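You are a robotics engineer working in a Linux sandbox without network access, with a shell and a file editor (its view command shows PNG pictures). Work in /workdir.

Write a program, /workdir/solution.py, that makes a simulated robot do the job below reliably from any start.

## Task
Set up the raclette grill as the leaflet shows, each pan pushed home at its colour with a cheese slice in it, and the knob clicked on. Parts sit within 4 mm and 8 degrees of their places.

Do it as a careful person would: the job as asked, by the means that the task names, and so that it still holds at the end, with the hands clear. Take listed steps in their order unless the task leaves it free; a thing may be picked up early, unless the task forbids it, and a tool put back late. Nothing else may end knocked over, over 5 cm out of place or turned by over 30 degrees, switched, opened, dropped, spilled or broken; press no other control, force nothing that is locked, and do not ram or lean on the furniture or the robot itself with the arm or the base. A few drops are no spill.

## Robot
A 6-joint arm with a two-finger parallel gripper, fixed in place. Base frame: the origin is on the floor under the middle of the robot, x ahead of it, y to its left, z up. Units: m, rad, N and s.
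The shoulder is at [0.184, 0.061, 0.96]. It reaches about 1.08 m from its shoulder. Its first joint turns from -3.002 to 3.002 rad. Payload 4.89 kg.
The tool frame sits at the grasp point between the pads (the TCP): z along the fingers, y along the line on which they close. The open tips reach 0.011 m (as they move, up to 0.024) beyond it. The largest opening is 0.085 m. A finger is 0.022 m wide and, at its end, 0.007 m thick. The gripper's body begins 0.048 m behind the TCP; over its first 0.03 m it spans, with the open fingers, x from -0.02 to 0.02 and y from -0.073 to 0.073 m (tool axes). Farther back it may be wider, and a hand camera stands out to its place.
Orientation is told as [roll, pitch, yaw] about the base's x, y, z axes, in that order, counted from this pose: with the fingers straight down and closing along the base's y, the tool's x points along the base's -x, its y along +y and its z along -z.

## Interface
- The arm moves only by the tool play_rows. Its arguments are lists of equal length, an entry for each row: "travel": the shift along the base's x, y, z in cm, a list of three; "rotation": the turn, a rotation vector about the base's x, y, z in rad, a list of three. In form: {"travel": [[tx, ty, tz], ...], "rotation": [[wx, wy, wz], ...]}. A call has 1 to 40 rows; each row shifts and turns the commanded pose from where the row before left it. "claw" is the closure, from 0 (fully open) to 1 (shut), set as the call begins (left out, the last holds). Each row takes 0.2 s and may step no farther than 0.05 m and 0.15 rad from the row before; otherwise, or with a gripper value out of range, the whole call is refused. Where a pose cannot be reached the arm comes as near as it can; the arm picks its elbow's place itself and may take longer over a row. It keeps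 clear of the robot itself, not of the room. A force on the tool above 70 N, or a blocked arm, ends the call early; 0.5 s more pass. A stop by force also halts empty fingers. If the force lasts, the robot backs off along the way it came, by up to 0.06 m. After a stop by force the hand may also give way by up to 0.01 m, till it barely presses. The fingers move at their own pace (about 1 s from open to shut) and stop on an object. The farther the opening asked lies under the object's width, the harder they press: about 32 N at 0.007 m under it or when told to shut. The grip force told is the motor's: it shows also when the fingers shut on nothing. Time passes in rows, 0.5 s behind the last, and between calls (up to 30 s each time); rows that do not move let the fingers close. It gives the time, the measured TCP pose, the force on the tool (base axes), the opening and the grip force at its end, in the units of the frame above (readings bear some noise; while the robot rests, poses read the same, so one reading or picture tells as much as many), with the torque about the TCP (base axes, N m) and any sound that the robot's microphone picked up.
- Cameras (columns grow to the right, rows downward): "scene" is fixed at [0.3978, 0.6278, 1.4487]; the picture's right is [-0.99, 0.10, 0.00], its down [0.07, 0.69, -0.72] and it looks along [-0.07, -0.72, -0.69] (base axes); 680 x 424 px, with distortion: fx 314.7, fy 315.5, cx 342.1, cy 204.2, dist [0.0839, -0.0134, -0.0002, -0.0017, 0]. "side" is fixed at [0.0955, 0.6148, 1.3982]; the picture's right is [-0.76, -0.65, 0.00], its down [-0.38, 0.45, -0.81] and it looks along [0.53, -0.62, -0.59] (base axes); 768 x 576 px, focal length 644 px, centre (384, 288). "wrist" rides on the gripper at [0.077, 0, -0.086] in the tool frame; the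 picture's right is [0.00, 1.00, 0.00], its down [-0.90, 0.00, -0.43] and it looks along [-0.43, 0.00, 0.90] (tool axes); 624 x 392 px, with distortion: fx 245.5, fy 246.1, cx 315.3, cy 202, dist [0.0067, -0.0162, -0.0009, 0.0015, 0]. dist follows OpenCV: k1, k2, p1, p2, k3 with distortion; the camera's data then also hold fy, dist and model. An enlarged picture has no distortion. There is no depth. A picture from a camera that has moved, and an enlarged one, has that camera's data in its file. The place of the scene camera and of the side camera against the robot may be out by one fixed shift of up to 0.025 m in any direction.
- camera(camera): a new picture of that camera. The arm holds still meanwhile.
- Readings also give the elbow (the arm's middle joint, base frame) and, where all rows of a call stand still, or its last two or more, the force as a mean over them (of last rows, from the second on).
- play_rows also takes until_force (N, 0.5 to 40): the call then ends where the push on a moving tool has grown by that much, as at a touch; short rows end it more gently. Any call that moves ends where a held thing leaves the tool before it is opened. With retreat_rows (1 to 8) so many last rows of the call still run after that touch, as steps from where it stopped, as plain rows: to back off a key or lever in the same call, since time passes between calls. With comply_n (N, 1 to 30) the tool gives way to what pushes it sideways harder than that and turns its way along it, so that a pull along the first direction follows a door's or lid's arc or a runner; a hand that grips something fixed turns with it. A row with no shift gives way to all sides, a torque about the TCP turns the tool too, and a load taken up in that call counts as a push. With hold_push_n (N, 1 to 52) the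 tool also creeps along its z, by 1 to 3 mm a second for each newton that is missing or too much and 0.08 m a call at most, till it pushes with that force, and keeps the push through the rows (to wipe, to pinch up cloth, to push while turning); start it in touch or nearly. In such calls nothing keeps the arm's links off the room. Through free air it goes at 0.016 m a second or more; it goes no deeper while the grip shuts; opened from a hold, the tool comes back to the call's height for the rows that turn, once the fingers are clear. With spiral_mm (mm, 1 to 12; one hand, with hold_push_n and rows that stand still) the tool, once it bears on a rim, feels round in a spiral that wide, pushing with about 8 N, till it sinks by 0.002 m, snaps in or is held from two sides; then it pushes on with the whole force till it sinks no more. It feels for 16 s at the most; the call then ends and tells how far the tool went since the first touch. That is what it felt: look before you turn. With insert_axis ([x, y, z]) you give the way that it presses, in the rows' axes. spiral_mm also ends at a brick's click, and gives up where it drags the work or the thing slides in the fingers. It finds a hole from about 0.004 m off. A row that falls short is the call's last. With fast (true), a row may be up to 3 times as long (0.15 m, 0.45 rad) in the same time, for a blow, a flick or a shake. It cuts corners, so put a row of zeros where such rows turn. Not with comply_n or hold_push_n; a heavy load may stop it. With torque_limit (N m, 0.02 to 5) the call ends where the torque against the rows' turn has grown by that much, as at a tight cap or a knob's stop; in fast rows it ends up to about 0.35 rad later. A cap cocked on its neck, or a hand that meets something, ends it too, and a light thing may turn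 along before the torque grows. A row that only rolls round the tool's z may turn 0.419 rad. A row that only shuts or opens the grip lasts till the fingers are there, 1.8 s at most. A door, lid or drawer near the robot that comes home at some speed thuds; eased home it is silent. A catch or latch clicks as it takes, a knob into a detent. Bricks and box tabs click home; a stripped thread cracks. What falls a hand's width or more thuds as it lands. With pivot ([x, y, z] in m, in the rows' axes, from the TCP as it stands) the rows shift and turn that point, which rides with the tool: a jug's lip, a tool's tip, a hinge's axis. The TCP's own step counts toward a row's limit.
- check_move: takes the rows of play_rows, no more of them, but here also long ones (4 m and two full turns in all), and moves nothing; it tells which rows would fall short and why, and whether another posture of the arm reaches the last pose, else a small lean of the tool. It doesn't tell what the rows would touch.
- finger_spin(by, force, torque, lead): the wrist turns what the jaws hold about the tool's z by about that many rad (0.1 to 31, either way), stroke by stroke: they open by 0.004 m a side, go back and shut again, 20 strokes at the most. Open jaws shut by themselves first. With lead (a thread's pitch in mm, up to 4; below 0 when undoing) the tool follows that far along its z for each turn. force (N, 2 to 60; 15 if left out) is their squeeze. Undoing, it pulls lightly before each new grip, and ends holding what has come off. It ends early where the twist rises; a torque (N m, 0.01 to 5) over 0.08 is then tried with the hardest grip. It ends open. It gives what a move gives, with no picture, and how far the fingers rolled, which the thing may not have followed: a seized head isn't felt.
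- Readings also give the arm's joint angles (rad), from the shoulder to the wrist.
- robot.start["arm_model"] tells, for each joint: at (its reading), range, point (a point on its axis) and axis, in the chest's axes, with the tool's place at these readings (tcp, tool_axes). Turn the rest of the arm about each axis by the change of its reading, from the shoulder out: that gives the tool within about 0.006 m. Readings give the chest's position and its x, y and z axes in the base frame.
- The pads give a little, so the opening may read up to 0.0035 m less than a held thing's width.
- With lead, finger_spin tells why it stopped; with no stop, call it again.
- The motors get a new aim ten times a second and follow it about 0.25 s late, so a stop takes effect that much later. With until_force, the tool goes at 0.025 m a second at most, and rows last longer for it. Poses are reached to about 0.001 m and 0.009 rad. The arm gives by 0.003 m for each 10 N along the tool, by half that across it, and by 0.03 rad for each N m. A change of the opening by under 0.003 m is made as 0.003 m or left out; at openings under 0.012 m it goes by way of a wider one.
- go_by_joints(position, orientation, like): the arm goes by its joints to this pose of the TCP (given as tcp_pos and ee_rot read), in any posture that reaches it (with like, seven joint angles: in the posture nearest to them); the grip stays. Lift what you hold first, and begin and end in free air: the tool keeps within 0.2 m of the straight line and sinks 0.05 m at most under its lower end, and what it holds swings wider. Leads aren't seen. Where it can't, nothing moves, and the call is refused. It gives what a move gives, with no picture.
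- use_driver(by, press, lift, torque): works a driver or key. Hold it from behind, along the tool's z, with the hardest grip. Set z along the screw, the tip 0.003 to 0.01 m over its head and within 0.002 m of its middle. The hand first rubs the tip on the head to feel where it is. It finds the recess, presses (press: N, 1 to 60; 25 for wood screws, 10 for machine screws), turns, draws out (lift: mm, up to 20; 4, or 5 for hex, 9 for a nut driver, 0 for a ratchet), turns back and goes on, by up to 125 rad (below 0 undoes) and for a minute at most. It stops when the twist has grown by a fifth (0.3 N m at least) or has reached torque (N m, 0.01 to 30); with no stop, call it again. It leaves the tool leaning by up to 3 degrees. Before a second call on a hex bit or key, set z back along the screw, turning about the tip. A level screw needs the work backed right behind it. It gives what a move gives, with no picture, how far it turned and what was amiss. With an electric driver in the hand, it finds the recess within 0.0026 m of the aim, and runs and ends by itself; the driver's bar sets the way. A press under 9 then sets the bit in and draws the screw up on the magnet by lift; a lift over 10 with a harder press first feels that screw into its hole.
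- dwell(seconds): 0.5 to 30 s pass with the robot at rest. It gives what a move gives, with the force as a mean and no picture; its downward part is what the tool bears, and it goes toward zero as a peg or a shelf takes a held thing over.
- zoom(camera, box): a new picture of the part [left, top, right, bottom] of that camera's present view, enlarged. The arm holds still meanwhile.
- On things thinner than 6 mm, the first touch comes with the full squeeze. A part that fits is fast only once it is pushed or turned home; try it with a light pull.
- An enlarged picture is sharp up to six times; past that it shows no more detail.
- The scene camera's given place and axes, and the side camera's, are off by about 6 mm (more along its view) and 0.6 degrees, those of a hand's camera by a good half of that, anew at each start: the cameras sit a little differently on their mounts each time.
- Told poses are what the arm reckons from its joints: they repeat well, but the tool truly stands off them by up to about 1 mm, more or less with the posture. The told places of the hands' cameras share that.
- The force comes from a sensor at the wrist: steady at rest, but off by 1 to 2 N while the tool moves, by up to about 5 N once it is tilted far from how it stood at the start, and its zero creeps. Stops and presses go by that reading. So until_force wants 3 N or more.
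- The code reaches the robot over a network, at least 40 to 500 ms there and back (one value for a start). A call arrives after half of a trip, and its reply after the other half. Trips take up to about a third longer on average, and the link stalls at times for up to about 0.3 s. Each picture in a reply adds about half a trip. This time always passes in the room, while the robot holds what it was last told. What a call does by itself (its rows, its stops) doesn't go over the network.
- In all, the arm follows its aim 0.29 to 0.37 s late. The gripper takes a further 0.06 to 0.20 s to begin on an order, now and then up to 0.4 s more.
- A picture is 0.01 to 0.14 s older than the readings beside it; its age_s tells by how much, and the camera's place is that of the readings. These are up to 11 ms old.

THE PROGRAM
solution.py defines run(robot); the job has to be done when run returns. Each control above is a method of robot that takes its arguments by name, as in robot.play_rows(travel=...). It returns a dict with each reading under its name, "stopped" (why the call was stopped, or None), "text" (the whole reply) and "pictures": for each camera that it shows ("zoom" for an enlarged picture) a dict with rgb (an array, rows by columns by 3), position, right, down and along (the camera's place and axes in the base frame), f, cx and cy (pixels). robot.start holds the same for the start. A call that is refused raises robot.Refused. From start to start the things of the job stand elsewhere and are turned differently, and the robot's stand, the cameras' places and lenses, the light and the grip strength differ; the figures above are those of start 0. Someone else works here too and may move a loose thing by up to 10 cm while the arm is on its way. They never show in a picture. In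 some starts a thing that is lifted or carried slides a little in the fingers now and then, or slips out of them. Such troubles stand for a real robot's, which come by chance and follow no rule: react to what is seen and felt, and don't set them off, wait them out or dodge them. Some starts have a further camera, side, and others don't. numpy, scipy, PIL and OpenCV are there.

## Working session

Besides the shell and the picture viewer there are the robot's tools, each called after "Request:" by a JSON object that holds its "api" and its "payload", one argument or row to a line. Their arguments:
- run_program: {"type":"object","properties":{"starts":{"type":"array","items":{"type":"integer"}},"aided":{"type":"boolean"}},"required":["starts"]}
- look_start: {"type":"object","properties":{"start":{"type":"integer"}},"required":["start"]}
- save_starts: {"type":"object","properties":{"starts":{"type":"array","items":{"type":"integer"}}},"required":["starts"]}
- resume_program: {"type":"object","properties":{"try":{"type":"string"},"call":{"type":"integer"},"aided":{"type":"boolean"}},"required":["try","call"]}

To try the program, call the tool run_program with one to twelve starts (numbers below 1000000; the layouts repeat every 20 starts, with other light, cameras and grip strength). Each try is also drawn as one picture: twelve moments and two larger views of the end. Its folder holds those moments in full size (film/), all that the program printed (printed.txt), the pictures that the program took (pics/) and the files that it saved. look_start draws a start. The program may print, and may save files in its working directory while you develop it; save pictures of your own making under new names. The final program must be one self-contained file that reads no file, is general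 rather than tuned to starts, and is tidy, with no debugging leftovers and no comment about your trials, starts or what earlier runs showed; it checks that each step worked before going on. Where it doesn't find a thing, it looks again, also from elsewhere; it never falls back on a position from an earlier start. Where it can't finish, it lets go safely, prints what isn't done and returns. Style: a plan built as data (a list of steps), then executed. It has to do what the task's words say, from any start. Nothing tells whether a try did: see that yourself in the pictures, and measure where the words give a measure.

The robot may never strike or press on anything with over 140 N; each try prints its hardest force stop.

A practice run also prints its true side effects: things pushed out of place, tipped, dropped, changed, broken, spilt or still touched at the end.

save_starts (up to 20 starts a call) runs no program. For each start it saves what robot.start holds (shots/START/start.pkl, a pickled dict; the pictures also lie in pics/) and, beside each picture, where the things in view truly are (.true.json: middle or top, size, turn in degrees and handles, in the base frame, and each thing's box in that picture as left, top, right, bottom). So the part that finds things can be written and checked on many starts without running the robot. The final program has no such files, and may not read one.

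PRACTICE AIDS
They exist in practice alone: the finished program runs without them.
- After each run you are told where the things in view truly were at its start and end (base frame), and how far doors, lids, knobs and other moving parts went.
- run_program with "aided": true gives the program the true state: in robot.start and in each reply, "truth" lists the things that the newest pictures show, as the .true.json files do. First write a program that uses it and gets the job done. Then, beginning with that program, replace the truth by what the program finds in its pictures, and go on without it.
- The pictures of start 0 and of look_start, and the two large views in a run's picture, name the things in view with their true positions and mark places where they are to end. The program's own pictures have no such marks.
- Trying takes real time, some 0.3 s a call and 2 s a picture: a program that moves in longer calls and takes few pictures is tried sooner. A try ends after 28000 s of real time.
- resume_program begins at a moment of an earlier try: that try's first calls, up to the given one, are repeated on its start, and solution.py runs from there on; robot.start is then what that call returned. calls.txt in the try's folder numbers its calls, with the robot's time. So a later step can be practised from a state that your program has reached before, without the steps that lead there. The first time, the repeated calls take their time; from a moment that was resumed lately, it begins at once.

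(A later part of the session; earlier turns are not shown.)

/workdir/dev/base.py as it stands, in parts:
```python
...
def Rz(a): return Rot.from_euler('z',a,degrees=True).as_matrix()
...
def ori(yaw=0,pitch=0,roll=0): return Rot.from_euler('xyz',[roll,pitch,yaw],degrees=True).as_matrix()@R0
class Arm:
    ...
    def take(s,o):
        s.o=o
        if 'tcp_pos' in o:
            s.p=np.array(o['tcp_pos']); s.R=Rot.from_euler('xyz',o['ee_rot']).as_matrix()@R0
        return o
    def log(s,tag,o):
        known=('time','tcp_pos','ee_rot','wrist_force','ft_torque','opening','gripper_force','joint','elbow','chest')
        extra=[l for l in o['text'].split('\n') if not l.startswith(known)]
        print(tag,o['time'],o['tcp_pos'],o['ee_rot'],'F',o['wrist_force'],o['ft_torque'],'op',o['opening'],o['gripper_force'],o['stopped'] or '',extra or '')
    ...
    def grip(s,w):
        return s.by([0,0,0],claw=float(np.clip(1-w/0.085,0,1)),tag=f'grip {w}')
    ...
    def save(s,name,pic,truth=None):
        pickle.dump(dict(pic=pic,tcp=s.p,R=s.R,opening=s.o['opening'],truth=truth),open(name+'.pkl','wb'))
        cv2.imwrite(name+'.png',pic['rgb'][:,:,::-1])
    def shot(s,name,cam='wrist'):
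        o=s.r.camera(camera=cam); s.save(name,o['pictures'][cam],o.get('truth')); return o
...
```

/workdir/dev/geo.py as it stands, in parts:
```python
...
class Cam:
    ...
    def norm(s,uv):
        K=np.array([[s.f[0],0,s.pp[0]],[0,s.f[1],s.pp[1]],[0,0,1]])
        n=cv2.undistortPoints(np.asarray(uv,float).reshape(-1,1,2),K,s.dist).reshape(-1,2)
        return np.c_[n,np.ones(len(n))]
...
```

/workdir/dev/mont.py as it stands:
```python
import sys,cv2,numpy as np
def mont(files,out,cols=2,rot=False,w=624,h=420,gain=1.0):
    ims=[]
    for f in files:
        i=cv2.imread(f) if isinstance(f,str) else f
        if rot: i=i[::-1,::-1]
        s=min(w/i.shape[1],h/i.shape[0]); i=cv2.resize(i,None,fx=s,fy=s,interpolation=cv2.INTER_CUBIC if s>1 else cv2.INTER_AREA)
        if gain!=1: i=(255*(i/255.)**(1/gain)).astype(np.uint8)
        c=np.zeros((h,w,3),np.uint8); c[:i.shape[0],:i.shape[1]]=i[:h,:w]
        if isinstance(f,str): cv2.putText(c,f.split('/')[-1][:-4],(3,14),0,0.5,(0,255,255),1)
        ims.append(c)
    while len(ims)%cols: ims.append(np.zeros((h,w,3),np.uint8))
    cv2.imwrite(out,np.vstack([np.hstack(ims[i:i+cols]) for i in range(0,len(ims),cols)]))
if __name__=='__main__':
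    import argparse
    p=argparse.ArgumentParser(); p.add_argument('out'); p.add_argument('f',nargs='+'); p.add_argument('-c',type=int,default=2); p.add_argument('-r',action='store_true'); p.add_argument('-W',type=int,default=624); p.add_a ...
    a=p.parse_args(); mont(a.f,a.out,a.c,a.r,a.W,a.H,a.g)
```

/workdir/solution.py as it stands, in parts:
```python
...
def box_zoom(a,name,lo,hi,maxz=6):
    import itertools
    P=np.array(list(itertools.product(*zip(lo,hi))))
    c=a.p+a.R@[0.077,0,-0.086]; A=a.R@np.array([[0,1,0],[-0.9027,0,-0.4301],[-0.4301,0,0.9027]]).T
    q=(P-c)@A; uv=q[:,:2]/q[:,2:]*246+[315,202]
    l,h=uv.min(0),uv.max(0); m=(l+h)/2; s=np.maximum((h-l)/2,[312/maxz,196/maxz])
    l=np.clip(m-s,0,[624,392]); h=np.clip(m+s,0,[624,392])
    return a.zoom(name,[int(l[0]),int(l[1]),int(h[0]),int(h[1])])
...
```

View /workdir/v/a.png

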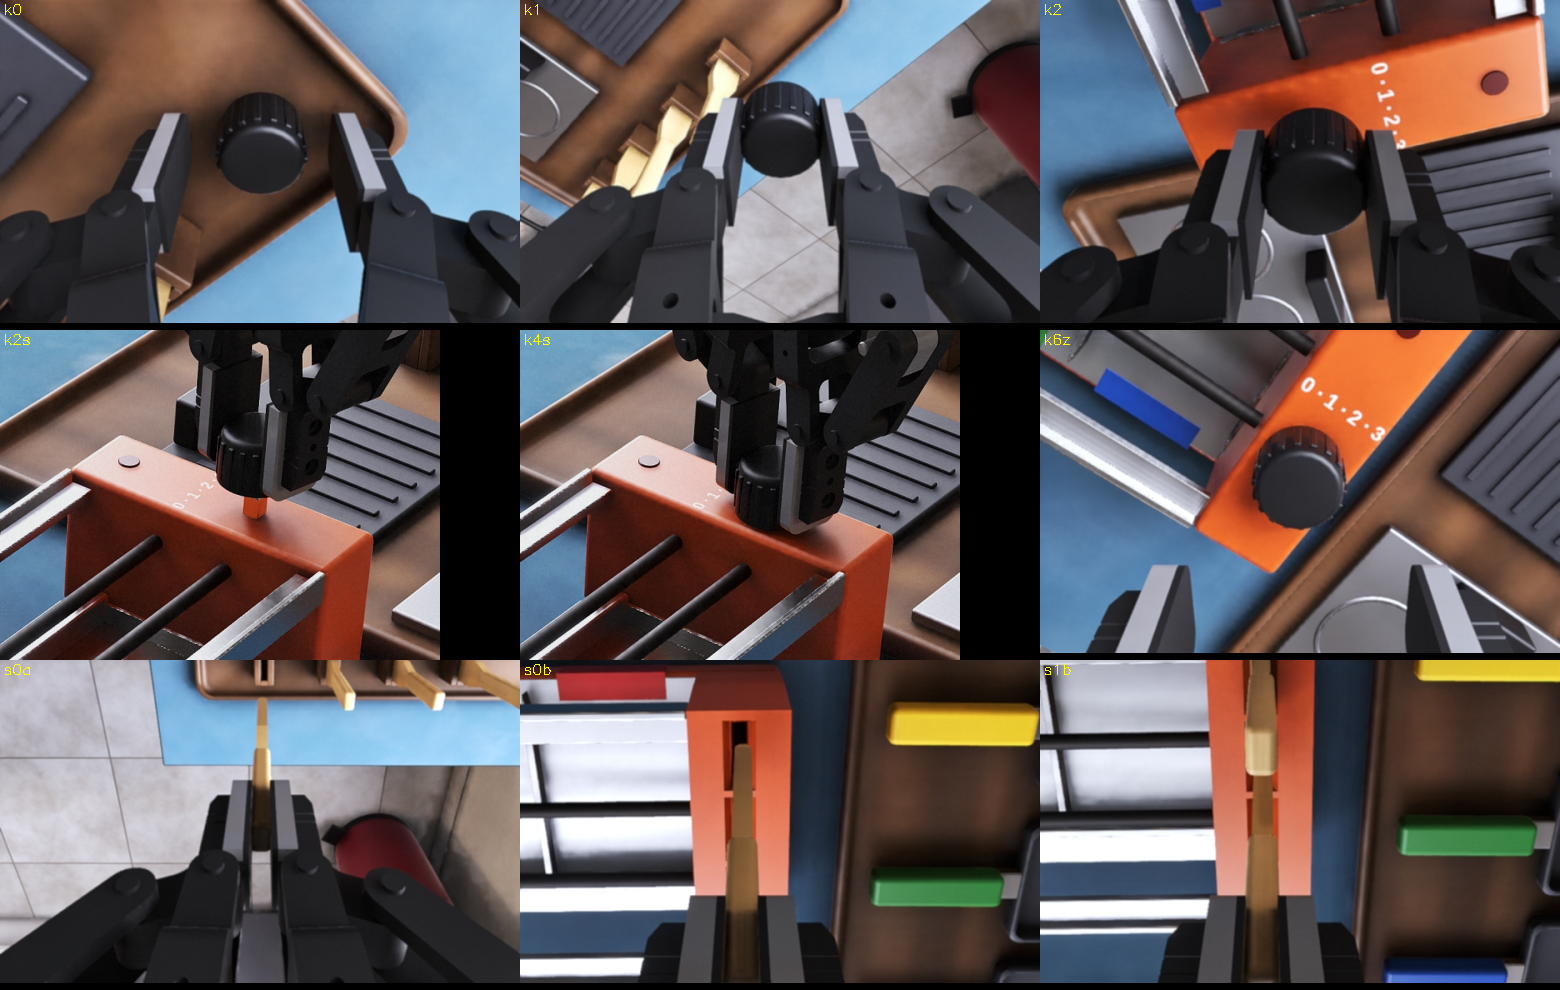

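```bash
cd /workdir
cat dev/base.py > solution.py && cat >> solution.py <<'EOF'
def rows(a,wps,step=0.045,rstep=0.14):
    p,R,y,t=a.p,a.R,a.yaw,a.pitch; T=[];Wv=[]
    for (p1,y1,t1) in wps:
        p0,y0,t0=p,y,t; p1=np.array(p1,float)
        n=max(1,int(np.ceil(max(np.linalg.norm(p1-p0)/step,np.radians(np.hypot(y1-y0,t1-t0))/rstep))))
        for k in range(1,n+1):
            s=k/n; q=p0+(p1-p0)*s; y=y0+(y1-y0)*s; t=t0+(t1-t0)*s; Q=ori(y,t)
            T.append(list((q-p)*100)); Wv.append(list(Rot.from_matrix(Q@R.T).as_rotvec())); p,R=q,Q
    return T,Wv
def path(a,*wps,step=0.045,tag='',**k):
    T,Wv=rows(a,wps,step,0.13)
    for i in range(0,len(T),40):
        o=a.take(a.r.play_rows(travel=T[i:i+40],rotation=Wv[i:i+40],**k)); a.log(tag,o)
        if o['stopped']: break
    a.yaw,a.pitch=wps[-1][1:]
    return o
def ok(a,*wps):
    T,Wv=rows(a,wps,0.25,0.7)
    return 'every row is in reach' in a.r.check_move(travel=T,rotation=Wv)['text']
def see(a,n,tag):
    o=a.r.camera(camera='wrist'); a.save(tag,o['pictures']['wrist'],o['truth'])
    for t in o['truth']: a.truth.setdefault(t['name'],[])
    L=[t for t in o['truth'] if n in t['name']]; L.sort(key=lambda t:np.linalg.norm(np.array(t['centre'])-a.p))
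    if L:
        t=L[0]; print('  SEE',tag,t['name'],t['centre'],t['yaw'],t['tilt'],'tool',np.round((np.array(t['centre'])-a.p)@a.R*1000,1))
        return t
    print('  SEE',tag,'none')
def run(robot):
    a=Arm(robot); a.yaw=a.pitch=0; U=np.array([0,0,1.])
    path(a,([0.56,0.05,1.14],0,12)); T=a.shot('survey')['truth']
    get=lambda n:[t for t in T if n in t['name']]
    g=get('grill')[0]; G=Rz(g['yaw']); O=np.array(g['centre'][:2]+[0.74])
    W=lambda X,Y,Z:O+G@np.array([X,Y,Z])/1000
    gy=g['yaw']+90
    def hover(name,tag,c,off,yaw,pitch,w):
        for k in range(2):
            path(a,([a.p[0],a.p[1],max(a.p[2],0.9)],a.yaw,a.pitch),(np.array([c[0],c[1],max(0.9,c[2]+off[2])])+[off[0],off[1],0],yaw,pitch),claw=1-w/0.085,tag='hover')
            t=see(a,name,tag)
            if t is None or np.linalg.norm(np.array(t['centre'])-c)<0.004: return t
            print('MOVED',name,c,t); c=np.array(t['centre'])
        return t
    S=sorted(t['centre'] for t in get('slice'))
    for i,n in enumerate(('red','yellow','green','blue')):
        c=np.array(S[i]); R=ori(0,-30); t=hover('slice',f's{i}h',c,[-0.02,0,0.1],0,-30,0.066); c=np.array(t['centre']); y=(t['yaw']+90+90)%180-90; R=ori(y,-30)
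        p=c+U*0.011-R[:,2]*0.021
        path(a,(p+U*0.04,y,-30),(p,y,-30),tag='down'); a.grip(0); see(a,'slice',f's{i}g')
        path(a,(p+U*0.07,y,-30),tag='lift'); see(a,'slice',f's{i}l')
        pan=get(n)[0]; b=np.array(pan['centre'])+Rz(pan['yaw'])@[0,0.0355,0]; b[2]=0.7485
        for y in (-90,0,180):
            y=y+pan['yaw']; R=ori(y,35); h=Rz(y)@[-1,0,0]; u=h*np.cos(np.radians(25))-U*np.sin(np.radians(25))
            q=b+h*0.0235+U*0.006-u*0.036-R[:,2]*0.021
            if ok(a,(q+U*0.06,y,35),(q,y,35)): break
        path(a,(q+U*0.06,y,35),tag='over'); see(a,'slice',f's{i}o'); see(a,n,f's{i}p')
        path(a,(q+U*0.01,y,35),tag='down'); path(a,(q,y,35),step=0.004,until_force=4,tag='set'); a.grip(0.062)
        path(a,(q+U*0.07,y,35),tag='up'); see(a,'slice',f's{i}e'); see(a,n,f's{i}f')
    for i,n in enumerate(('red','yellow','green','blue')):
        t=hover(n,f'p{i}h',np.array(get(n)[0]['centre']),[0,-0.053,0.1],90,15,0.035); y=t['yaw']+90; R=ori(y,15)
        p=np.array(t['centre'])+Rz(t['yaw'])@[0,-0.053,-0.006]-R[:,2]*0.024+U*0.002
        path(a,(p+U*0.04,y,15),(p,y,15),tag='down'); a.grip(0); see(a,n,f'p{i}g')
        off=Rz(-t['yaw'])@(a.p-t['centre']); X=(-103.5,-34.5,34.5,103.5)[i]
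        P=lambda Y,dz:W(X,Y,29+dz)+G@off
        path(a,(p+U*0.09,y,15),tag='lift'); see(a,n,f'p{i}l')
        path(a,(P(-130,85),gy,15),tag='carry'); see(a,n,f'p{i}o')
        path(a,(P(-130,1.5),gy,15),tag='lower'); path(a,(P(-36,1),gy,15),step=0.01,until_force=6,tag='in'); a.grip(0.03)
        path(a,(a.p+U*0.1-G[:,1]*0.01,gy,15),tag='up'); see(a,n,f'p{i}e')
    for n,X in (('ribbed',-69),('pancake',69)):
        t=get(n)[0]; y=(t['yaw']+180)%360-180; y=y-180 if y>10 else y
        t=hover(n,n+'h',np.array(t['centre']),Rz(t['yaw'])@[0,0.045,0.14],y,0,0.035)
        p=np.array(t['centre'])+Rz(t['yaw'])@[0,0.045,0.02]; path(a,(p+U*0.04,y,0),(p,y,0),tag='down'); a.grip(0); see(a,n,n+'g')
        off=Rz(-t['yaw'])@(a.p-t['centre']); y2=y+(g['yaw']-t['yaw']+180)%360-180
        if y2<-200: y2+=360
        path(a,(p+U*0.11,y,0),tag='lift'); see(a,n,n+'l'); q=W(X,0,88)+G@off
        path(a,(q+U*0.04,y2,0),tag='carry'); see(a,n,n+'o'); path(a,(q-U*0.003,y2,0),step=0.005,until_force=4,tag='set'); a.grip(0.03)
        path(a,(q+U*0.1,y2,0),tag='up'); see(a,n,n+'e')
    t=hover('knob','kh',np.array(get('knob')[0]['centre']),[0,0,0.19],-135,0,0.045); c=np.array(t['centre']); c[2]=0.772
    path(a,(c,-135,0),tag='down'); a.grip(0); see(a,'knob','kg'); path(a,(c+U*0.13,-135,0),tag='lift'); see(a,'knob','kl')
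    q=W(155,-14.5,120); path(a,(q+U*0.03,-135+gy+45,0),(q,-135+gy+45,0),tag='carry'); see(a,'knob','ko')
    path(a,(q-U*0.022,a.yaw,0),step=0.003,until_force=20,tag='press'); a.grip(0.045); path(a,(q+U*0.08,a.yaw,0),tag='up'); see(a,'knob','ke')
    S=sorted(t['centre'] for t in get('scraper'))
    for i,Y in enumerate((40.5,13.5,-13.5,-40.5)):
        path(a,([a.p[0],a.p[1],0.95],a.yaw,0),tag='up')
        t=hover('scraper',f'c{i}h',np.array(S[i]),[0,0,0.15],-90,0,0.025); c=np.array(t['centre'])+U*0.06; y=t['yaw']
        path(a,(c+U*0.04,y,0),(c,y,0),tag='down'); a.grip(0); see(a,'scraper',f'c{i}g'); path(a,(c+U*0.13,y,0),tag='lift'); see(a,'scraper',f'c{i}l')
        q=W(-155,Y,156); path(a,(q+U*0.095,gy,0),(q+U*0.05,gy,0),tag='carry'); see(a,'scraper',f'c{i}o')
        path(a,(q-U*0.002,gy,0),step=0.005,until_force=4,tag='set'); a.grip(0.02); path(a,(q+U*0.06,gy,0),tag='up')
    print('\n'*3000)
EOF
cp solution.py dev/rough.py
```

```text
(no output)
```

Request:
{"api": "run_program", "payload": {
  "starts": [0],
  "aided": true
}}

```text
start 0: the program ran to its end; ended at 297 s after 217 calls; force stops 0; side effects: raclette slice0 broken; raclette slice1 broken; raclette slice2 broken; raclette slice3 broken; picture: runs/010_start0/film.png
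truly, at the start (base frame, m): raclette grill middle [0.597, -0.009, 0.784], turned -89.0 degrees; red raclette pan middle [0.479, 0.275, 0.755], turned 0.0 degrees; yellow raclette pan middle [0.558, 0.275, 0.755], turned 0.0 degrees; green raclette pan middle [0.637, 0.275, 0.755], turned 0.0 degrees; blue raclette pan middle [0.716, 0.275, 0.755], turned 0.0 degrees; raclette slice middle [0.493, 0.397, 0.771], turned -90.0 degrees; raclette slice middle [0.703, 0.397, 0.771], turned -90.0 degrees; raclette slice middle [0.563, 0.397, 0.771], turned -90.0 degrees; raclette slice middle [0.633, 0.397, 0.771], turned -90.0 degrees; ribbed plate middle [0.648, -0.3, 0.76], turned -90.0 degrees; pancake plate middle [0.511, -0.3, 0.76], turned -90.0 degrees; cheese scraper middle [0.662, -0.423, 0.802], turned -90.0 degrees; cheese scraper middle [0.606, -0.423, 0.802], turned -90.0 degrees; cheese scraper middle [0.55, -0.423, 0.802], turned -90.0 degrees; cheese scraper middle [0.494, -0.423, 0.802], turned -90.0 degrees; heat knob middle [0.723, -0.42, 0.756], turned -90.0 degrees
truly, at the end (base frame, m): raclette grill middle [0.597, -0.009, 0.784], turned -89.0 degrees; red raclette pan middle [0.56, 0.094, 0.769], turned -89.0 degrees; yellow raclette pan middle [0.56, 0.024, 0.769], turned -89.0 degrees; green raclette pan middle [0.562, -0.045, 0.769], turned -89.0 degrees; blue raclette pan middle [0.563, -0.113, 0.769], turned -89.0 degrees; raclette slice middle [0.595, 0.094, 0.768], turned 91.0 degrees; raclette slice middle [0.597, -0.112, 0.768], turned 91.0 degrees; raclette slice middle [0.595, 0.025, 0.768], turned 92.0 degrees; raclette slice middle [0.596, -0.043, 0.768], turned 92.0 degrees; ribbed plate middle [0.597, 0.06, 0.831], turned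 -89.0 degrees; pancake plate middle [0.599, -0.079, 0.828], turned -89.0 degrees; cheese scraper middle [0.553, 0.145, 0.836], turned 1.0 degrees; cheese scraper middle [0.58, 0.146, 0.836], turned 1.0 degrees; cheese scraper middle [0.607, 0.146, 0.836], turned 1.0 degrees; cheese scraper middle [0.634, 0.146, 0.836], turned 1.0 degrees; heat knob middle [0.585, -0.164, 0.83], turned -52.0 degrees
```

```bash
cd /workdir && d=runs/010_start0; grep -v '^$' $d/printed.txt | cut -c1-230 | sed -n '1,24p'; grep -n -A3 -E "press|ribbedo|pancakeo" $d/printed.txt | cut -c1-230;  python3 dev/mont.py v/a.png $d/s0h.png $d/s0g.png $d/s0l.png $d/s0o.png $d/s0e.png $d/p0l.png -c 3 -W 520 -H 330
```

```text
 4.1 [0.5601, 0.049, 1.1393] [0.003, 0.211, 0.0] F [0.3, -0.3, 0.3] [0.06, 0.02, -0.01] op 0.0853 0.1  
hover 8.3 [0.4736, 0.3978, 0.9003] [-0.001, -0.525, -0.002] F [-1.0, 1.3, -0.9] [-0.17, -0.21, -0.08] op 0.0663 0.1  
  SEE s0h raclette slice [0.493, 0.397, 0.771] -90.0 90 tool [ 48.   -0.6 121.6]
down 10.0 [0.4825, 0.3963, 0.8006] [-0.001, -0.525, -0.002] F [-1.0, 0.7, -0.5] [-0.09, -0.16, -0.04] op 0.0663 0.0  
grip 0 12.2 [0.4819, 0.3967, 0.8017] [-0.005, -0.527, 0.004] F [-2.1, 1.0, 2.8] [-0.21, -0.26, -0.1] op 0.0245 24.9  ['mean force: [-1.28, 0.69, 1.23]']
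  SEE s0g raclette slice [0.494, 0.397, 0.771] -90.0 90 tool [ 5.   0.4 32.6]
lift 13.6 [0.4826, 0.3972, 0.8686] [0.005, -0.517, -0.002] F [-1.4, 0.6, -2.0] [-0.08, -0.3, -0.05] op 0.0184 31.7  
  SEE s0l raclette slice [0.494, 0.398, 0.838] -90.0 89 tool [ 5.2  0.7 32.2]
over 17.8 [0.4794, 0.2892, 0.8482] [-0.002, 0.608, -1.569] F [1.2, 2.1, 0.6] [-0.31, 0.14, 0.06] op 0.0184 31.7  
  SEE s0o raclette slice [0.48, 0.312, 0.824] 180.0 25 tool [ 4.9  0.7 32.9]
  SEE s0p red raclette pan [0.48, 0.275, 0.755] 0.0 0 tool [-64.9   0.7  68.4]
down 19.4 [0.4794, 0.2891, 0.7962] [-0.004, 0.613, -1.578] F [0.7, 1.4, 0.1] [-0.2, 0.07, 0.04] op 0.0184 31.7  
set 20.9 [0.4798, 0.2893, 0.7877] [0.007, 0.614, -1.564] F [0.1, 2.2, 2.2] [-0.17, 0.02, -0.01] op 0.0184 31.6  
grip 0.062 22.7 [0.4797, 0.2893, 0.7876] [0.005, 0.607, -1.564] F [0.9, 1.3, 0.6] [-0.2, 0.1, 0.05] op 0.0619 0.0  ['mean force: [0.76, 1.52, 0.66]']
up 23.9 [0.4785, 0.2892, 0.857] [-0.002, 0.609, -1.571] F [0.9, 1.7, 0.2] [-0.22, 0.08, 0.02] op 0.0626 0.0  
  SEE s0e raclette slice [0.48, 0.31, 0.754] 180.0 0 tool [-41.9   1.7  96.4]
  SEE s0f red raclette pan [0.48, 0.275, 0.755] 0.0 0 tool [-70.    1.7  75.5]
hover 28.4 [0.5422, 0.3974, 0.8999] [-0.002, -0.522, 0.0] F [-1.2, 0.6, -1.5] [-0.08, -0.27, -0.04] op 0.066 0.0  
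  SEE s1h raclette slice [0.563, 0.397, 0.771] -90.0 90 tool [ 46.2  -0.2 122.1]
down 30.1 [0.5532, 0.3972, 0.8] [-0.002, -0.522, -0.002] F [-1.9, 1.0, -1.2] [-0.12, -0.32, -0.06] op 0.066 0.0  
grip 0 32.3 [0.553, 0.3972, 0.8019] [0.004, -0.522, -0.005] F [-2.1, 0.0, 3.6] [-0.11, -0.29, -0.03] op 0.0231 24.5  ['mean force: [-1.14, 0.56, 1.31]']
  SEE s1g raclette slice [0.564, 0.397, 0.771] -90.0 90 tool [ 5.9 -0.3 32.3]
lift 33.7 [0.5527, 0.3972, 0.8676] [0.0, -0.524, 0.005] F [-0.2, 0.7, -1.7] [-0.09, -0.14, -0.06] op 0.0184 23.8  
  SEE s1l raclette slice [0.564, 0.397, 0.837] -89.0 90 tool [ 5.5 -0.3 32.1]
130:  SEE ribbedo ribbed plate [0.595, 0.06, 0.868] -89.0 0 tool [ -0.  -45.3  21. ]
131-set 185.9 [0.6419, 0.0608, 0.8533] [0.002, 0.005, -1.555] F [-0.5, 0.0, -2.2] [0.0, -0.17, 0.0] op 0.0119 32.3 stopped in row 9: the force on the tool changed by as much as was asked; the commanded pose now lies on the row's l
132-grip 0.03 187.1 [0.6419, 0.0608, 0.8534] [0.002, 0.005, -1.555] F [-0.3, 0.2, 0.8] [-0.03, -0.04, 0.0] op 0.0303 0.1  ['mean force: [-0.33, 0.15, 0.08]']
133-up 188.5 [0.6403, 0.0612, 0.9485] [0.0, -0.004, -1.547] F [-0.2, -0.2, -0.3] [0.03, -0.03, -0.01] op 0.0303 0.1  
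--
143:  SEE pancakeo pancake plate [0.598, -0.078, 0.868] -89.0 0 tool [ -0.4 -45.4  19.9]
144-set 201.8 [0.6437, -0.0779, 0.852] [-0.003, 0.004, -1.557] F [0.2, 0.3, -3.1] [-0.04, -0.08, -0.02] op 0.0119 31.8 stopped in row 9: the force on the tool changed by as much as was asked; the commanded pose now lies on the row
145-grip 0.03 203.3 [0.6437, -0.078, 0.8521] [-0.003, 0.004, -1.557] F [0.4, 0.6, -0.5] [-0.09, 0.03, -0.01] op 0.0303 0.0  ['mean force: [0.2, 0.52, -0.95]']
146-up 204.7 [0.6429, -0.0783, 0.9484] [-0.002, -0.005, -1.55] F [0.3, 0.3, -0.7] [-0.04, 0.04, -0.01] op 0.0303 0.0  
--
157:press 217.9 [0.5855, -0.1645, 0.8433] [-0.002, 0.005, -1.552] F [-2.0, 3.4, 12.8] [0.02, 0.01, 0.01] op 0.0275 31.1  
158-grip 0.045 220.2 [0.5854, -0.1644, 0.8442] [-0.003, 0.005, -1.552] F [0.0, -0.3, -0.3] [0.04, -0.03, 0.0] op 0.0452 0.0  ['mean force: [0.14, -0.3, 0.24]']
159-up 221.6 [0.5848, -0.1647, 0.9333] [0.003, -0.003, -1.552] F [-0.4, 0.4, -0.5] [-0.06, -0.06, -0.02] op 0.0452 0.1  
160-  SEE ke heat knob [0.585, -0.164, 0.83] -52.0 0 tool [ 1.000e+00 -1.000e-01  1.033e+02]
```

View /workdir/v/a.png

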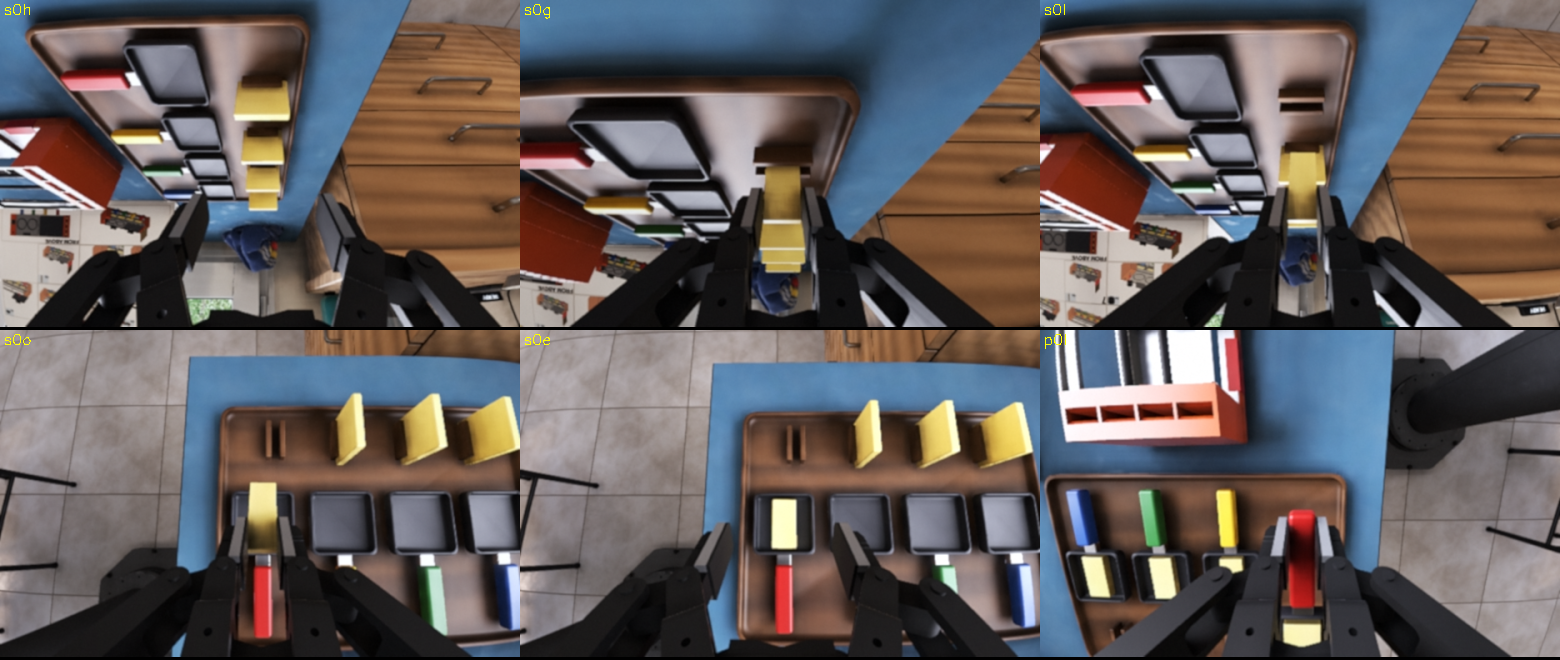

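```bash
cd /workdir && python3 - <<'EOF'
s=open('dev/rough.py').read()
s=s[:s.index('def run(robot):')]
open('dev/rough_lib.py','w').write(s)
EOF
cat dev/rough_lib.py > solution.py && cat >> solution.py <<'EOF'
def run(robot):
    a=Arm(robot); a.yaw=a.pitch=0; U=np.array([0,0,1.])
    path(a,([0.56,0.05,1.14],0,12)); T=a.shot('survey')['truth']
    get=lambda n:[t for t in T if n in t['name']]
    S=sorted(t['centre'] for t in get('slice'))
    for i,w in enumerate((0.049,0.047,0.045,0.042)):
        c=np.array(S[i]); y=0; R=ori(y,-30)
        p=c+U*0.011-R[:,2]*0.021
        path(a,(a.p+U*0.02,y,-30),(p+U*0.06,y,-30),claw=1-0.062/0.085,tag='over'); path(a,(p,y,-30),tag='down'); a.grip(w); a.log('dwell',a.r.dwell(seconds=1)); see(a,'slice',f's{i}g')
        path(a,(p+U*0.05,y,-30),tag='lift'); see(a,'slice',f's{i}l')
        path(a,(p+U*0.09,y,30),tag='turn'); see(a,'slice',f's{i}t'); a.log('dwell',a.r.dwell(seconds=5)); see(a,'slice',f's{i}t')
        path(a,(p+U*0.05,y,-30),tag='turn'); path(a,(p+U*0.001,y,-30),step=0.01,until_force=4,tag='set'); a.grip(0.062)
        path(a,(p+U*0.05,y,-30),tag='up'); box_zoom(a,f'z{i}',c-0.04,c+0.04); t=see(a,'slice',f's{i}e'); print(t)
    print('\n'*3000)
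EOF
```

```text
(no output)
```

Request:
{"api": "run_program", "payload": {
  "starts": [0],
  "aided": true
}}

```text
start 0: the program ran to its end; ended at 106 s after 70 calls; force stops 0; side effects: raclette slice1 broken; picture: runs/011_start0/film.png
truly, at the start (base frame, m): raclette grill middle [0.597, -0.009, 0.784], turned -89.0 degrees; red raclette pan middle [0.479, 0.275, 0.755], turned 0.0 degrees; yellow raclette pan middle [0.558, 0.275, 0.755], turned 0.0 degrees; green raclette pan middle [0.637, 0.275, 0.755], turned 0.0 degrees; blue raclette pan middle [0.716, 0.275, 0.755], turned 0.0 degrees; raclette slice middle [0.493, 0.397, 0.771], turned -90.0 degrees; raclette slice middle [0.703, 0.397, 0.771], turned -90.0 degrees; raclette slice middle [0.563, 0.397, 0.771], turned -90.0 degrees; raclette slice middle [0.633, 0.397, 0.771], turned -90.0 degrees; ribbed plate middle [0.648, -0.3, 0.76], turned -90.0 degrees; pancake plate middle [0.511, -0.3, 0.76], turned -90.0 degrees; cheese scraper middle [0.662, -0.423, 0.802], turned -90.0 degrees; cheese scraper middle [0.606, -0.423, 0.802], turned -90.0 degrees; cheese scraper middle [0.55, -0.423, 0.802], turned -90.0 degrees; cheese scraper middle [0.494, -0.423, 0.802], turned -90.0 degrees; heat knob middle [0.723, -0.42, 0.756], turned -90.0 degrees
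truly, at the end (base frame, m): raclette grill middle [0.597, -0.009, 0.784], turned -89.0 degrees; red raclette pan middle [0.48, 0.275, 0.755], turned 0.0 degrees; yellow raclette pan middle [0.559, 0.275, 0.755], turned 0.0 degrees; green raclette pan middle [0.638, 0.275, 0.755], turned 0.0 degrees; blue raclette pan middle [0.717, 0.275, 0.755], turned 0.0 degrees; raclette slice middle [0.493, 0.397, 0.771], turned -90.0 degrees; raclette slice middle [0.703, 0.396, 0.771], turned -90.0 degrees; raclette slice middle [0.539, 0.397, 0.759], turned -90.0 degrees; raclette slice middle [0.633, 0.396, 0.771], turned -90.0 degrees; ribbed plate middle [0.648, -0.3, 0.76], turned -90.0 degrees; pancake plate middle [0.511, -0.3, 0.76], turned -90.0 degrees; cheese scraper middle [0.662, -0.423, 0.802], turned -90.0 degrees; cheese scraper middle [0.606, -0.423, 0.802], turned -90.0 degrees; cheese scraper middle [0.55, -0.423, 0.802], turned -90.0 degrees; cheese scraper middle [0.494, -0.423, 0.802], turned -90.0 degrees; heat knob middle [0.723, -0.42, 0.756], turned -90.0 degrees
```

```bash
cd /workdir && d=runs/011_start0; grep -v '^$' $d/printed.txt | grep -E "grip|dwell|SEE|name" | cut -c1-200 | sed -E 's/\[[^]]*\] \[[^]]*\] F/F/'
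```

```text
grip 0.049 10.4 F [-1.2, 0.9, -1.1] [-0.11, -0.25, -0.04] op 0.0496 1.1  ['mean force: [-1.41, 0.81, -0.99]']
dwell 12.0 F [-1.5, 0.6, -1.0] [-0.08, -0.26, -0.02] op 0.0496 0.5  ['mean force: [-1.42, 0.83, -1.03]']
  SEE s0g raclette slice [0.493, 0.396, 0.771] -90.0 90 tool [ 5.8 -0.  31.3]
  SEE s0l raclette slice [0.493, 0.397, 0.82] -90.0 89 tool [ 5.9 -0.2 31.3]
  SEE s0t raclette slice [0.463, 0.398, 0.867] -90.0 30 tool [ 5.6  0.3 31. ]
dwell 22.2 F [1.7, -0.4, 0.7] [0.05, 0.12, -0.05] op 0.0496 0.5  ['mean force: [1.54, -0.26, 0.63]']
  SEE s0t raclette slice [0.463, 0.398, 0.867] -90.0 30 tool [ 5.6  0.3 31. ]
grip 0.062 29.1 F [-0.4, 0.8, -1.5] [-0.1, -0.16, -0.05] op 0.0626 0.0  ['mean force: [-0.52, 0.8, -1.45]']
  SEE s0e raclette slice [0.493, 0.397, 0.771] -90.0 90 tool [30.8  0.3 73.2]
{'name': 'raclette slice', 'centre': [0.493, 0.397, 0.771], 'size': [0.05, 0.05, 0.008], 'yaw': -90.0, 'tilt': 90, 'foot_top_z': [0.746, 0.796]}
grip 0.047 34.9 F [-0.8, 1.2, 0.8] [-0.15, -0.15, -0.07] op 0.0469 1.1  ['mean force: [-0.78, 0.76, 0.41]']
dwell 36.5 F [-0.4, 1.2, 0.6] [-0.14, -0.09, -0.07] op 0.0469 1.1  ['mean force: [-0.81, 0.92, 0.55]']
  SEE s1g raclette slice [0.563, 0.398, 0.771] -90.0 90 tool [ 4.9  0.2 30.3]
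  SEE s1l raclette slice [0.564, 0.396, 0.821] -90.0 89 tool [ 4.4 -0.3 31. ]
  SEE s1t raclette slice [0.534, 0.397, 0.867] -90.0 30 tool [ 4.2 -0.5 30.9]
dwell 46.8 F [1.7, -0.2, 0.0] [0.04, 0.19, -0.03] op 0.0469 2.0  ['mean force: [1.66, -0.17, 0.08]']
  SEE s1t raclette slice [0.534, 0.397, 0.867] -90.0 30 tool [ 4.2 -0.5 30.9]
grip 0.062 53.8 F [-1.7, 0.2, -1.2] [-0.02, -0.3, 0.0] op 0.0619 0.1  ['mean force: [-1.73, 0.34, -0.97]']
  SEE s1e raclette slice [0.539, 0.397, 0.759] -90.0 159 tool [57.7  0.  72.4]
{'name': 'raclette slice', 'centre': [0.539, 0.397, 0.759], 'size': [0.05, 0.05, 0.008], 'yaw': -90.0, 'tilt': 159, 'foot_top_z': [0.746, 0.771]}
grip 0.045 59.6 F [-1.2, 0.8, -0.3] [-0.1, -0.26, -0.04] op 0.0456 1.6  ['mean force: [-1.26, 0.92, -0.47]']
dwell 61.2 F [-0.9, 0.5, 0.0] [-0.07, -0.23, -0.02] op 0.0456 1.3  ['mean force: [-1.08, 0.72, 0.12]']
  SEE s2g raclette slice [0.633, 0.397, 0.771] -90.0 90 tool [ 6.   0.1 30.4]
  SEE s2l raclette slice [0.632, 0.397, 0.82] -90.0 90 tool [ 5.7 -0.1 30.6]
  SEE s2t raclette slice [0.602, 0.398, 0.868] -90.0 30 tool [ 6.9  0.3 30.2]
dwell 71.4 F [0.5, -0.1, 0.6] [0.02, 0.0, -0.02] op 0.0456 1.5  ['mean force: [0.78, 0.11, 0.85]']
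  SEE s2t raclette slice [0.602, 0.398, 0.867] -90.0 30 tool [ 6.4  0.3 31.1]
grip 0.062 78.4 F [-1.0, 0.7, -1.0] [-0.09, -0.19, -0.05] op 0.0626 0.0  ['mean force: [-1.15, 0.62, -1.18]']
  SEE s2e raclette slice [0.633, 0.396, 0.771] -90.0 90 tool [30.5 -0.9 73.8]
{'name': 'raclette slice', 'centre': [0.633, 0.396, 0.771], 'size': [0.05, 0.05, 0.008], 'yaw': -90.0, 'tilt': 90, 'foot_top_z': [0.746, 0.796]}
grip 0.042 85.3 F [-1.4, 0.7, 0.8] [-0.06, -0.2, -0.04] op 0.0435 4.8 stopped in row 1: the held thing left the tool; the commanded pose is now the mea
dwell 87.0 F [-1.0, 0.7, -0.2] [-0.08, -0.14, -0.05] op 0.0428 1.6  ['mean force: [-0.98, 0.56, -0.03]']
  SEE s3g raclette slice [0.704, 0.397, 0.771] -90.0 90 tool [ 4.7 -0.3 31. ]
  SEE s3l raclette slice [0.704, 0.397, 0.821] -90.0 90 tool [ 4.7 -0.3 30.9]
  SEE s3t raclette slice [0.673, 0.397, 0.867] -90.0 30 tool [ 4.9  0.1 30.4]
dwell 97.1 F [2.3, 0.4, 0.8] [-0.04, 0.2, 0.02] op 0.0428 2.2  ['mean force: [1.94, 0.33, 0.86]']
  SEE s3t raclette slice [0.672, 0.397, 0.867] -90.0 30 tool [ 5.8  0.1 30.9]
grip 0.062 104.2 F [-1.3, 0.3, -0.4] [-0.04, -0.21, -0.02] op 0.0626 0.1  ['mean force: [-1.21, 0.38, -0.71]']
  SEE s3e raclette slice [0.703, 0.396, 0.771] -90.0 90 tool [30.3 -1.2 74.2]
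{'name': 'raclette slice', 'centre': [0.703, 0.396, 0.771], 'size': [0.05, 0.05, 0.008], 'yaw': -90.0, 'tilt': 90, 'foot_top_z': [0.746, 0.796]}
```

```bash
cd /workdir && d=runs/011_start0; python3 dev/mont.py v/a.png $d/z0.png $d/z1.png $d/z2.png $d/z3.png -c 4 -W 390 -H 300; grep -v '^$' $d/printed.txt | sed -n '22,36p' | cut -c1-250; cat $d/calls.txt | head -8 | cut -c1-200
```

```text
dwell 36.5 [0.5519, 0.3976, 0.7995] [0.009, -0.529, -0.005] F [-0.4, 1.2, 0.6] [-0.14, -0.09, -0.07] op 0.0469 1.1  ['mean force: [-0.81, 0.92, 0.55]']
  SEE s1g raclette slice [0.563, 0.398, 0.771] -90.0 90 tool [ 4.9  0.2 30.3]
lift 38.0 [0.5525, 0.3963, 0.8501] [0.0, -0.518, 0.0] F [-1.2, 0.9, -1.8] [-0.11, -0.27, -0.06] op 0.0469 0.5  
  SEE s1l raclette slice [0.564, 0.396, 0.821] -90.0 89 tool [ 4.4 -0.3 31. ]
turn 41.0 [0.5531, 0.3976, 0.8916] [0.001, 0.524, 0.005] F [1.8, 0.2, 0.0] [-0.01, 0.2, 0.0] op 0.0469 1.2  
  SEE s1t raclette slice [0.534, 0.397, 0.867] -90.0 30 tool [ 4.2 -0.5 30.9]
dwell 46.8 [0.5532, 0.3976, 0.8913] [0.001, 0.524, 0.005] F [1.7, -0.2, 0.0] [0.04, 0.19, -0.03] op 0.0469 2.0  ['mean force: [1.66, -0.17, 0.08]']
  SEE s1t raclette slice [0.534, 0.397, 0.867] -90.0 30 tool [ 4.2 -0.5 30.9]
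turn 49.9 [0.5517, 0.3968, 0.8499] [-0.002, -0.524, 0.002] F [-0.8, 0.7, -0.6] [-0.1, -0.13, -0.05] op 0.0469 0.7  
set 52.4 [0.5524, 0.3973, 0.8025] [-0.001, -0.527, 0.001] F [-1.5, 0.6, 0.6] [-0.01, -0.28, 0.01] op 0.0473 2.0 stopped in row 5: the held thing left the tool; the commanded pose is now the measured one ['stopped in row 5: the held thing left the too
grip 0.062 53.8 [0.5525, 0.3973, 0.802] [-0.003, -0.527, 0.001] F [-1.7, 0.2, -1.2] [-0.02, -0.3, 0.0] op 0.0619 0.1  ['mean force: [-1.73, 0.34, -0.97]']
up 55.0 [0.5524, 0.3972, 0.8506] [-0.003, -0.527, 0.001] F [-1.2, 0.9, -1.3] [-0.12, -0.24, -0.08] op 0.0619 0.1  
  SEE s1e raclette slice [0.539, 0.397, 0.759] -90.0 159 tool [57.7  0.  72.4]
{'name': 'raclette slice', 'centre': [0.539, 0.397, 0.759], 'size': [0.05, 0.05, 0.008], 'yaw': -90.0, 'tilt': 159, 'foot_top_z': [0.746, 0.771]}
over 56.9 [0.6225, 0.3965, 0.8605] [0.007, -0.517, -0.003] F [-0.8, 1.4, -0.2] [-0.18, -0.13, -0.09] op 0.0619 0.0  
1 3.4 s play_rows
2 3.5 s camera
3 7.8 s play_rows
4 9.0 s play_rows
5 10.4 s play_rows
6 12.0 s dwell
7 12.2 s camera
8 13.4 s play_rows
```

View /workdir/v/a.png

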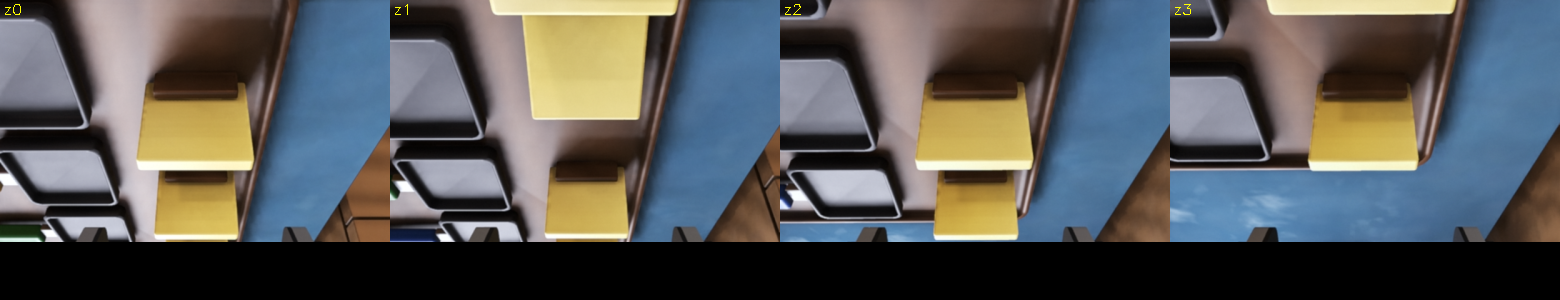

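```bash
cd /workdir
python3 - <<'EOF'
s=open('dev/rough.py').read()
s=s.replace("tag='down'); a.grip(0); see(a,'slice'","tag='down'); a.grip(0.0475); see(a,'slice'")
s=s.replace("path(a,(q-U*0.022,a.yaw,0),step=0.003,until_force=20,tag='press')","path(a,(q-U*0.026,a.yaw,0),step=0.002,until_force=28,tag='press')")
open('dev/rough.py','w').write(s); open('solution.py','w').write(s)
EOF
```

```text
(no output)
```

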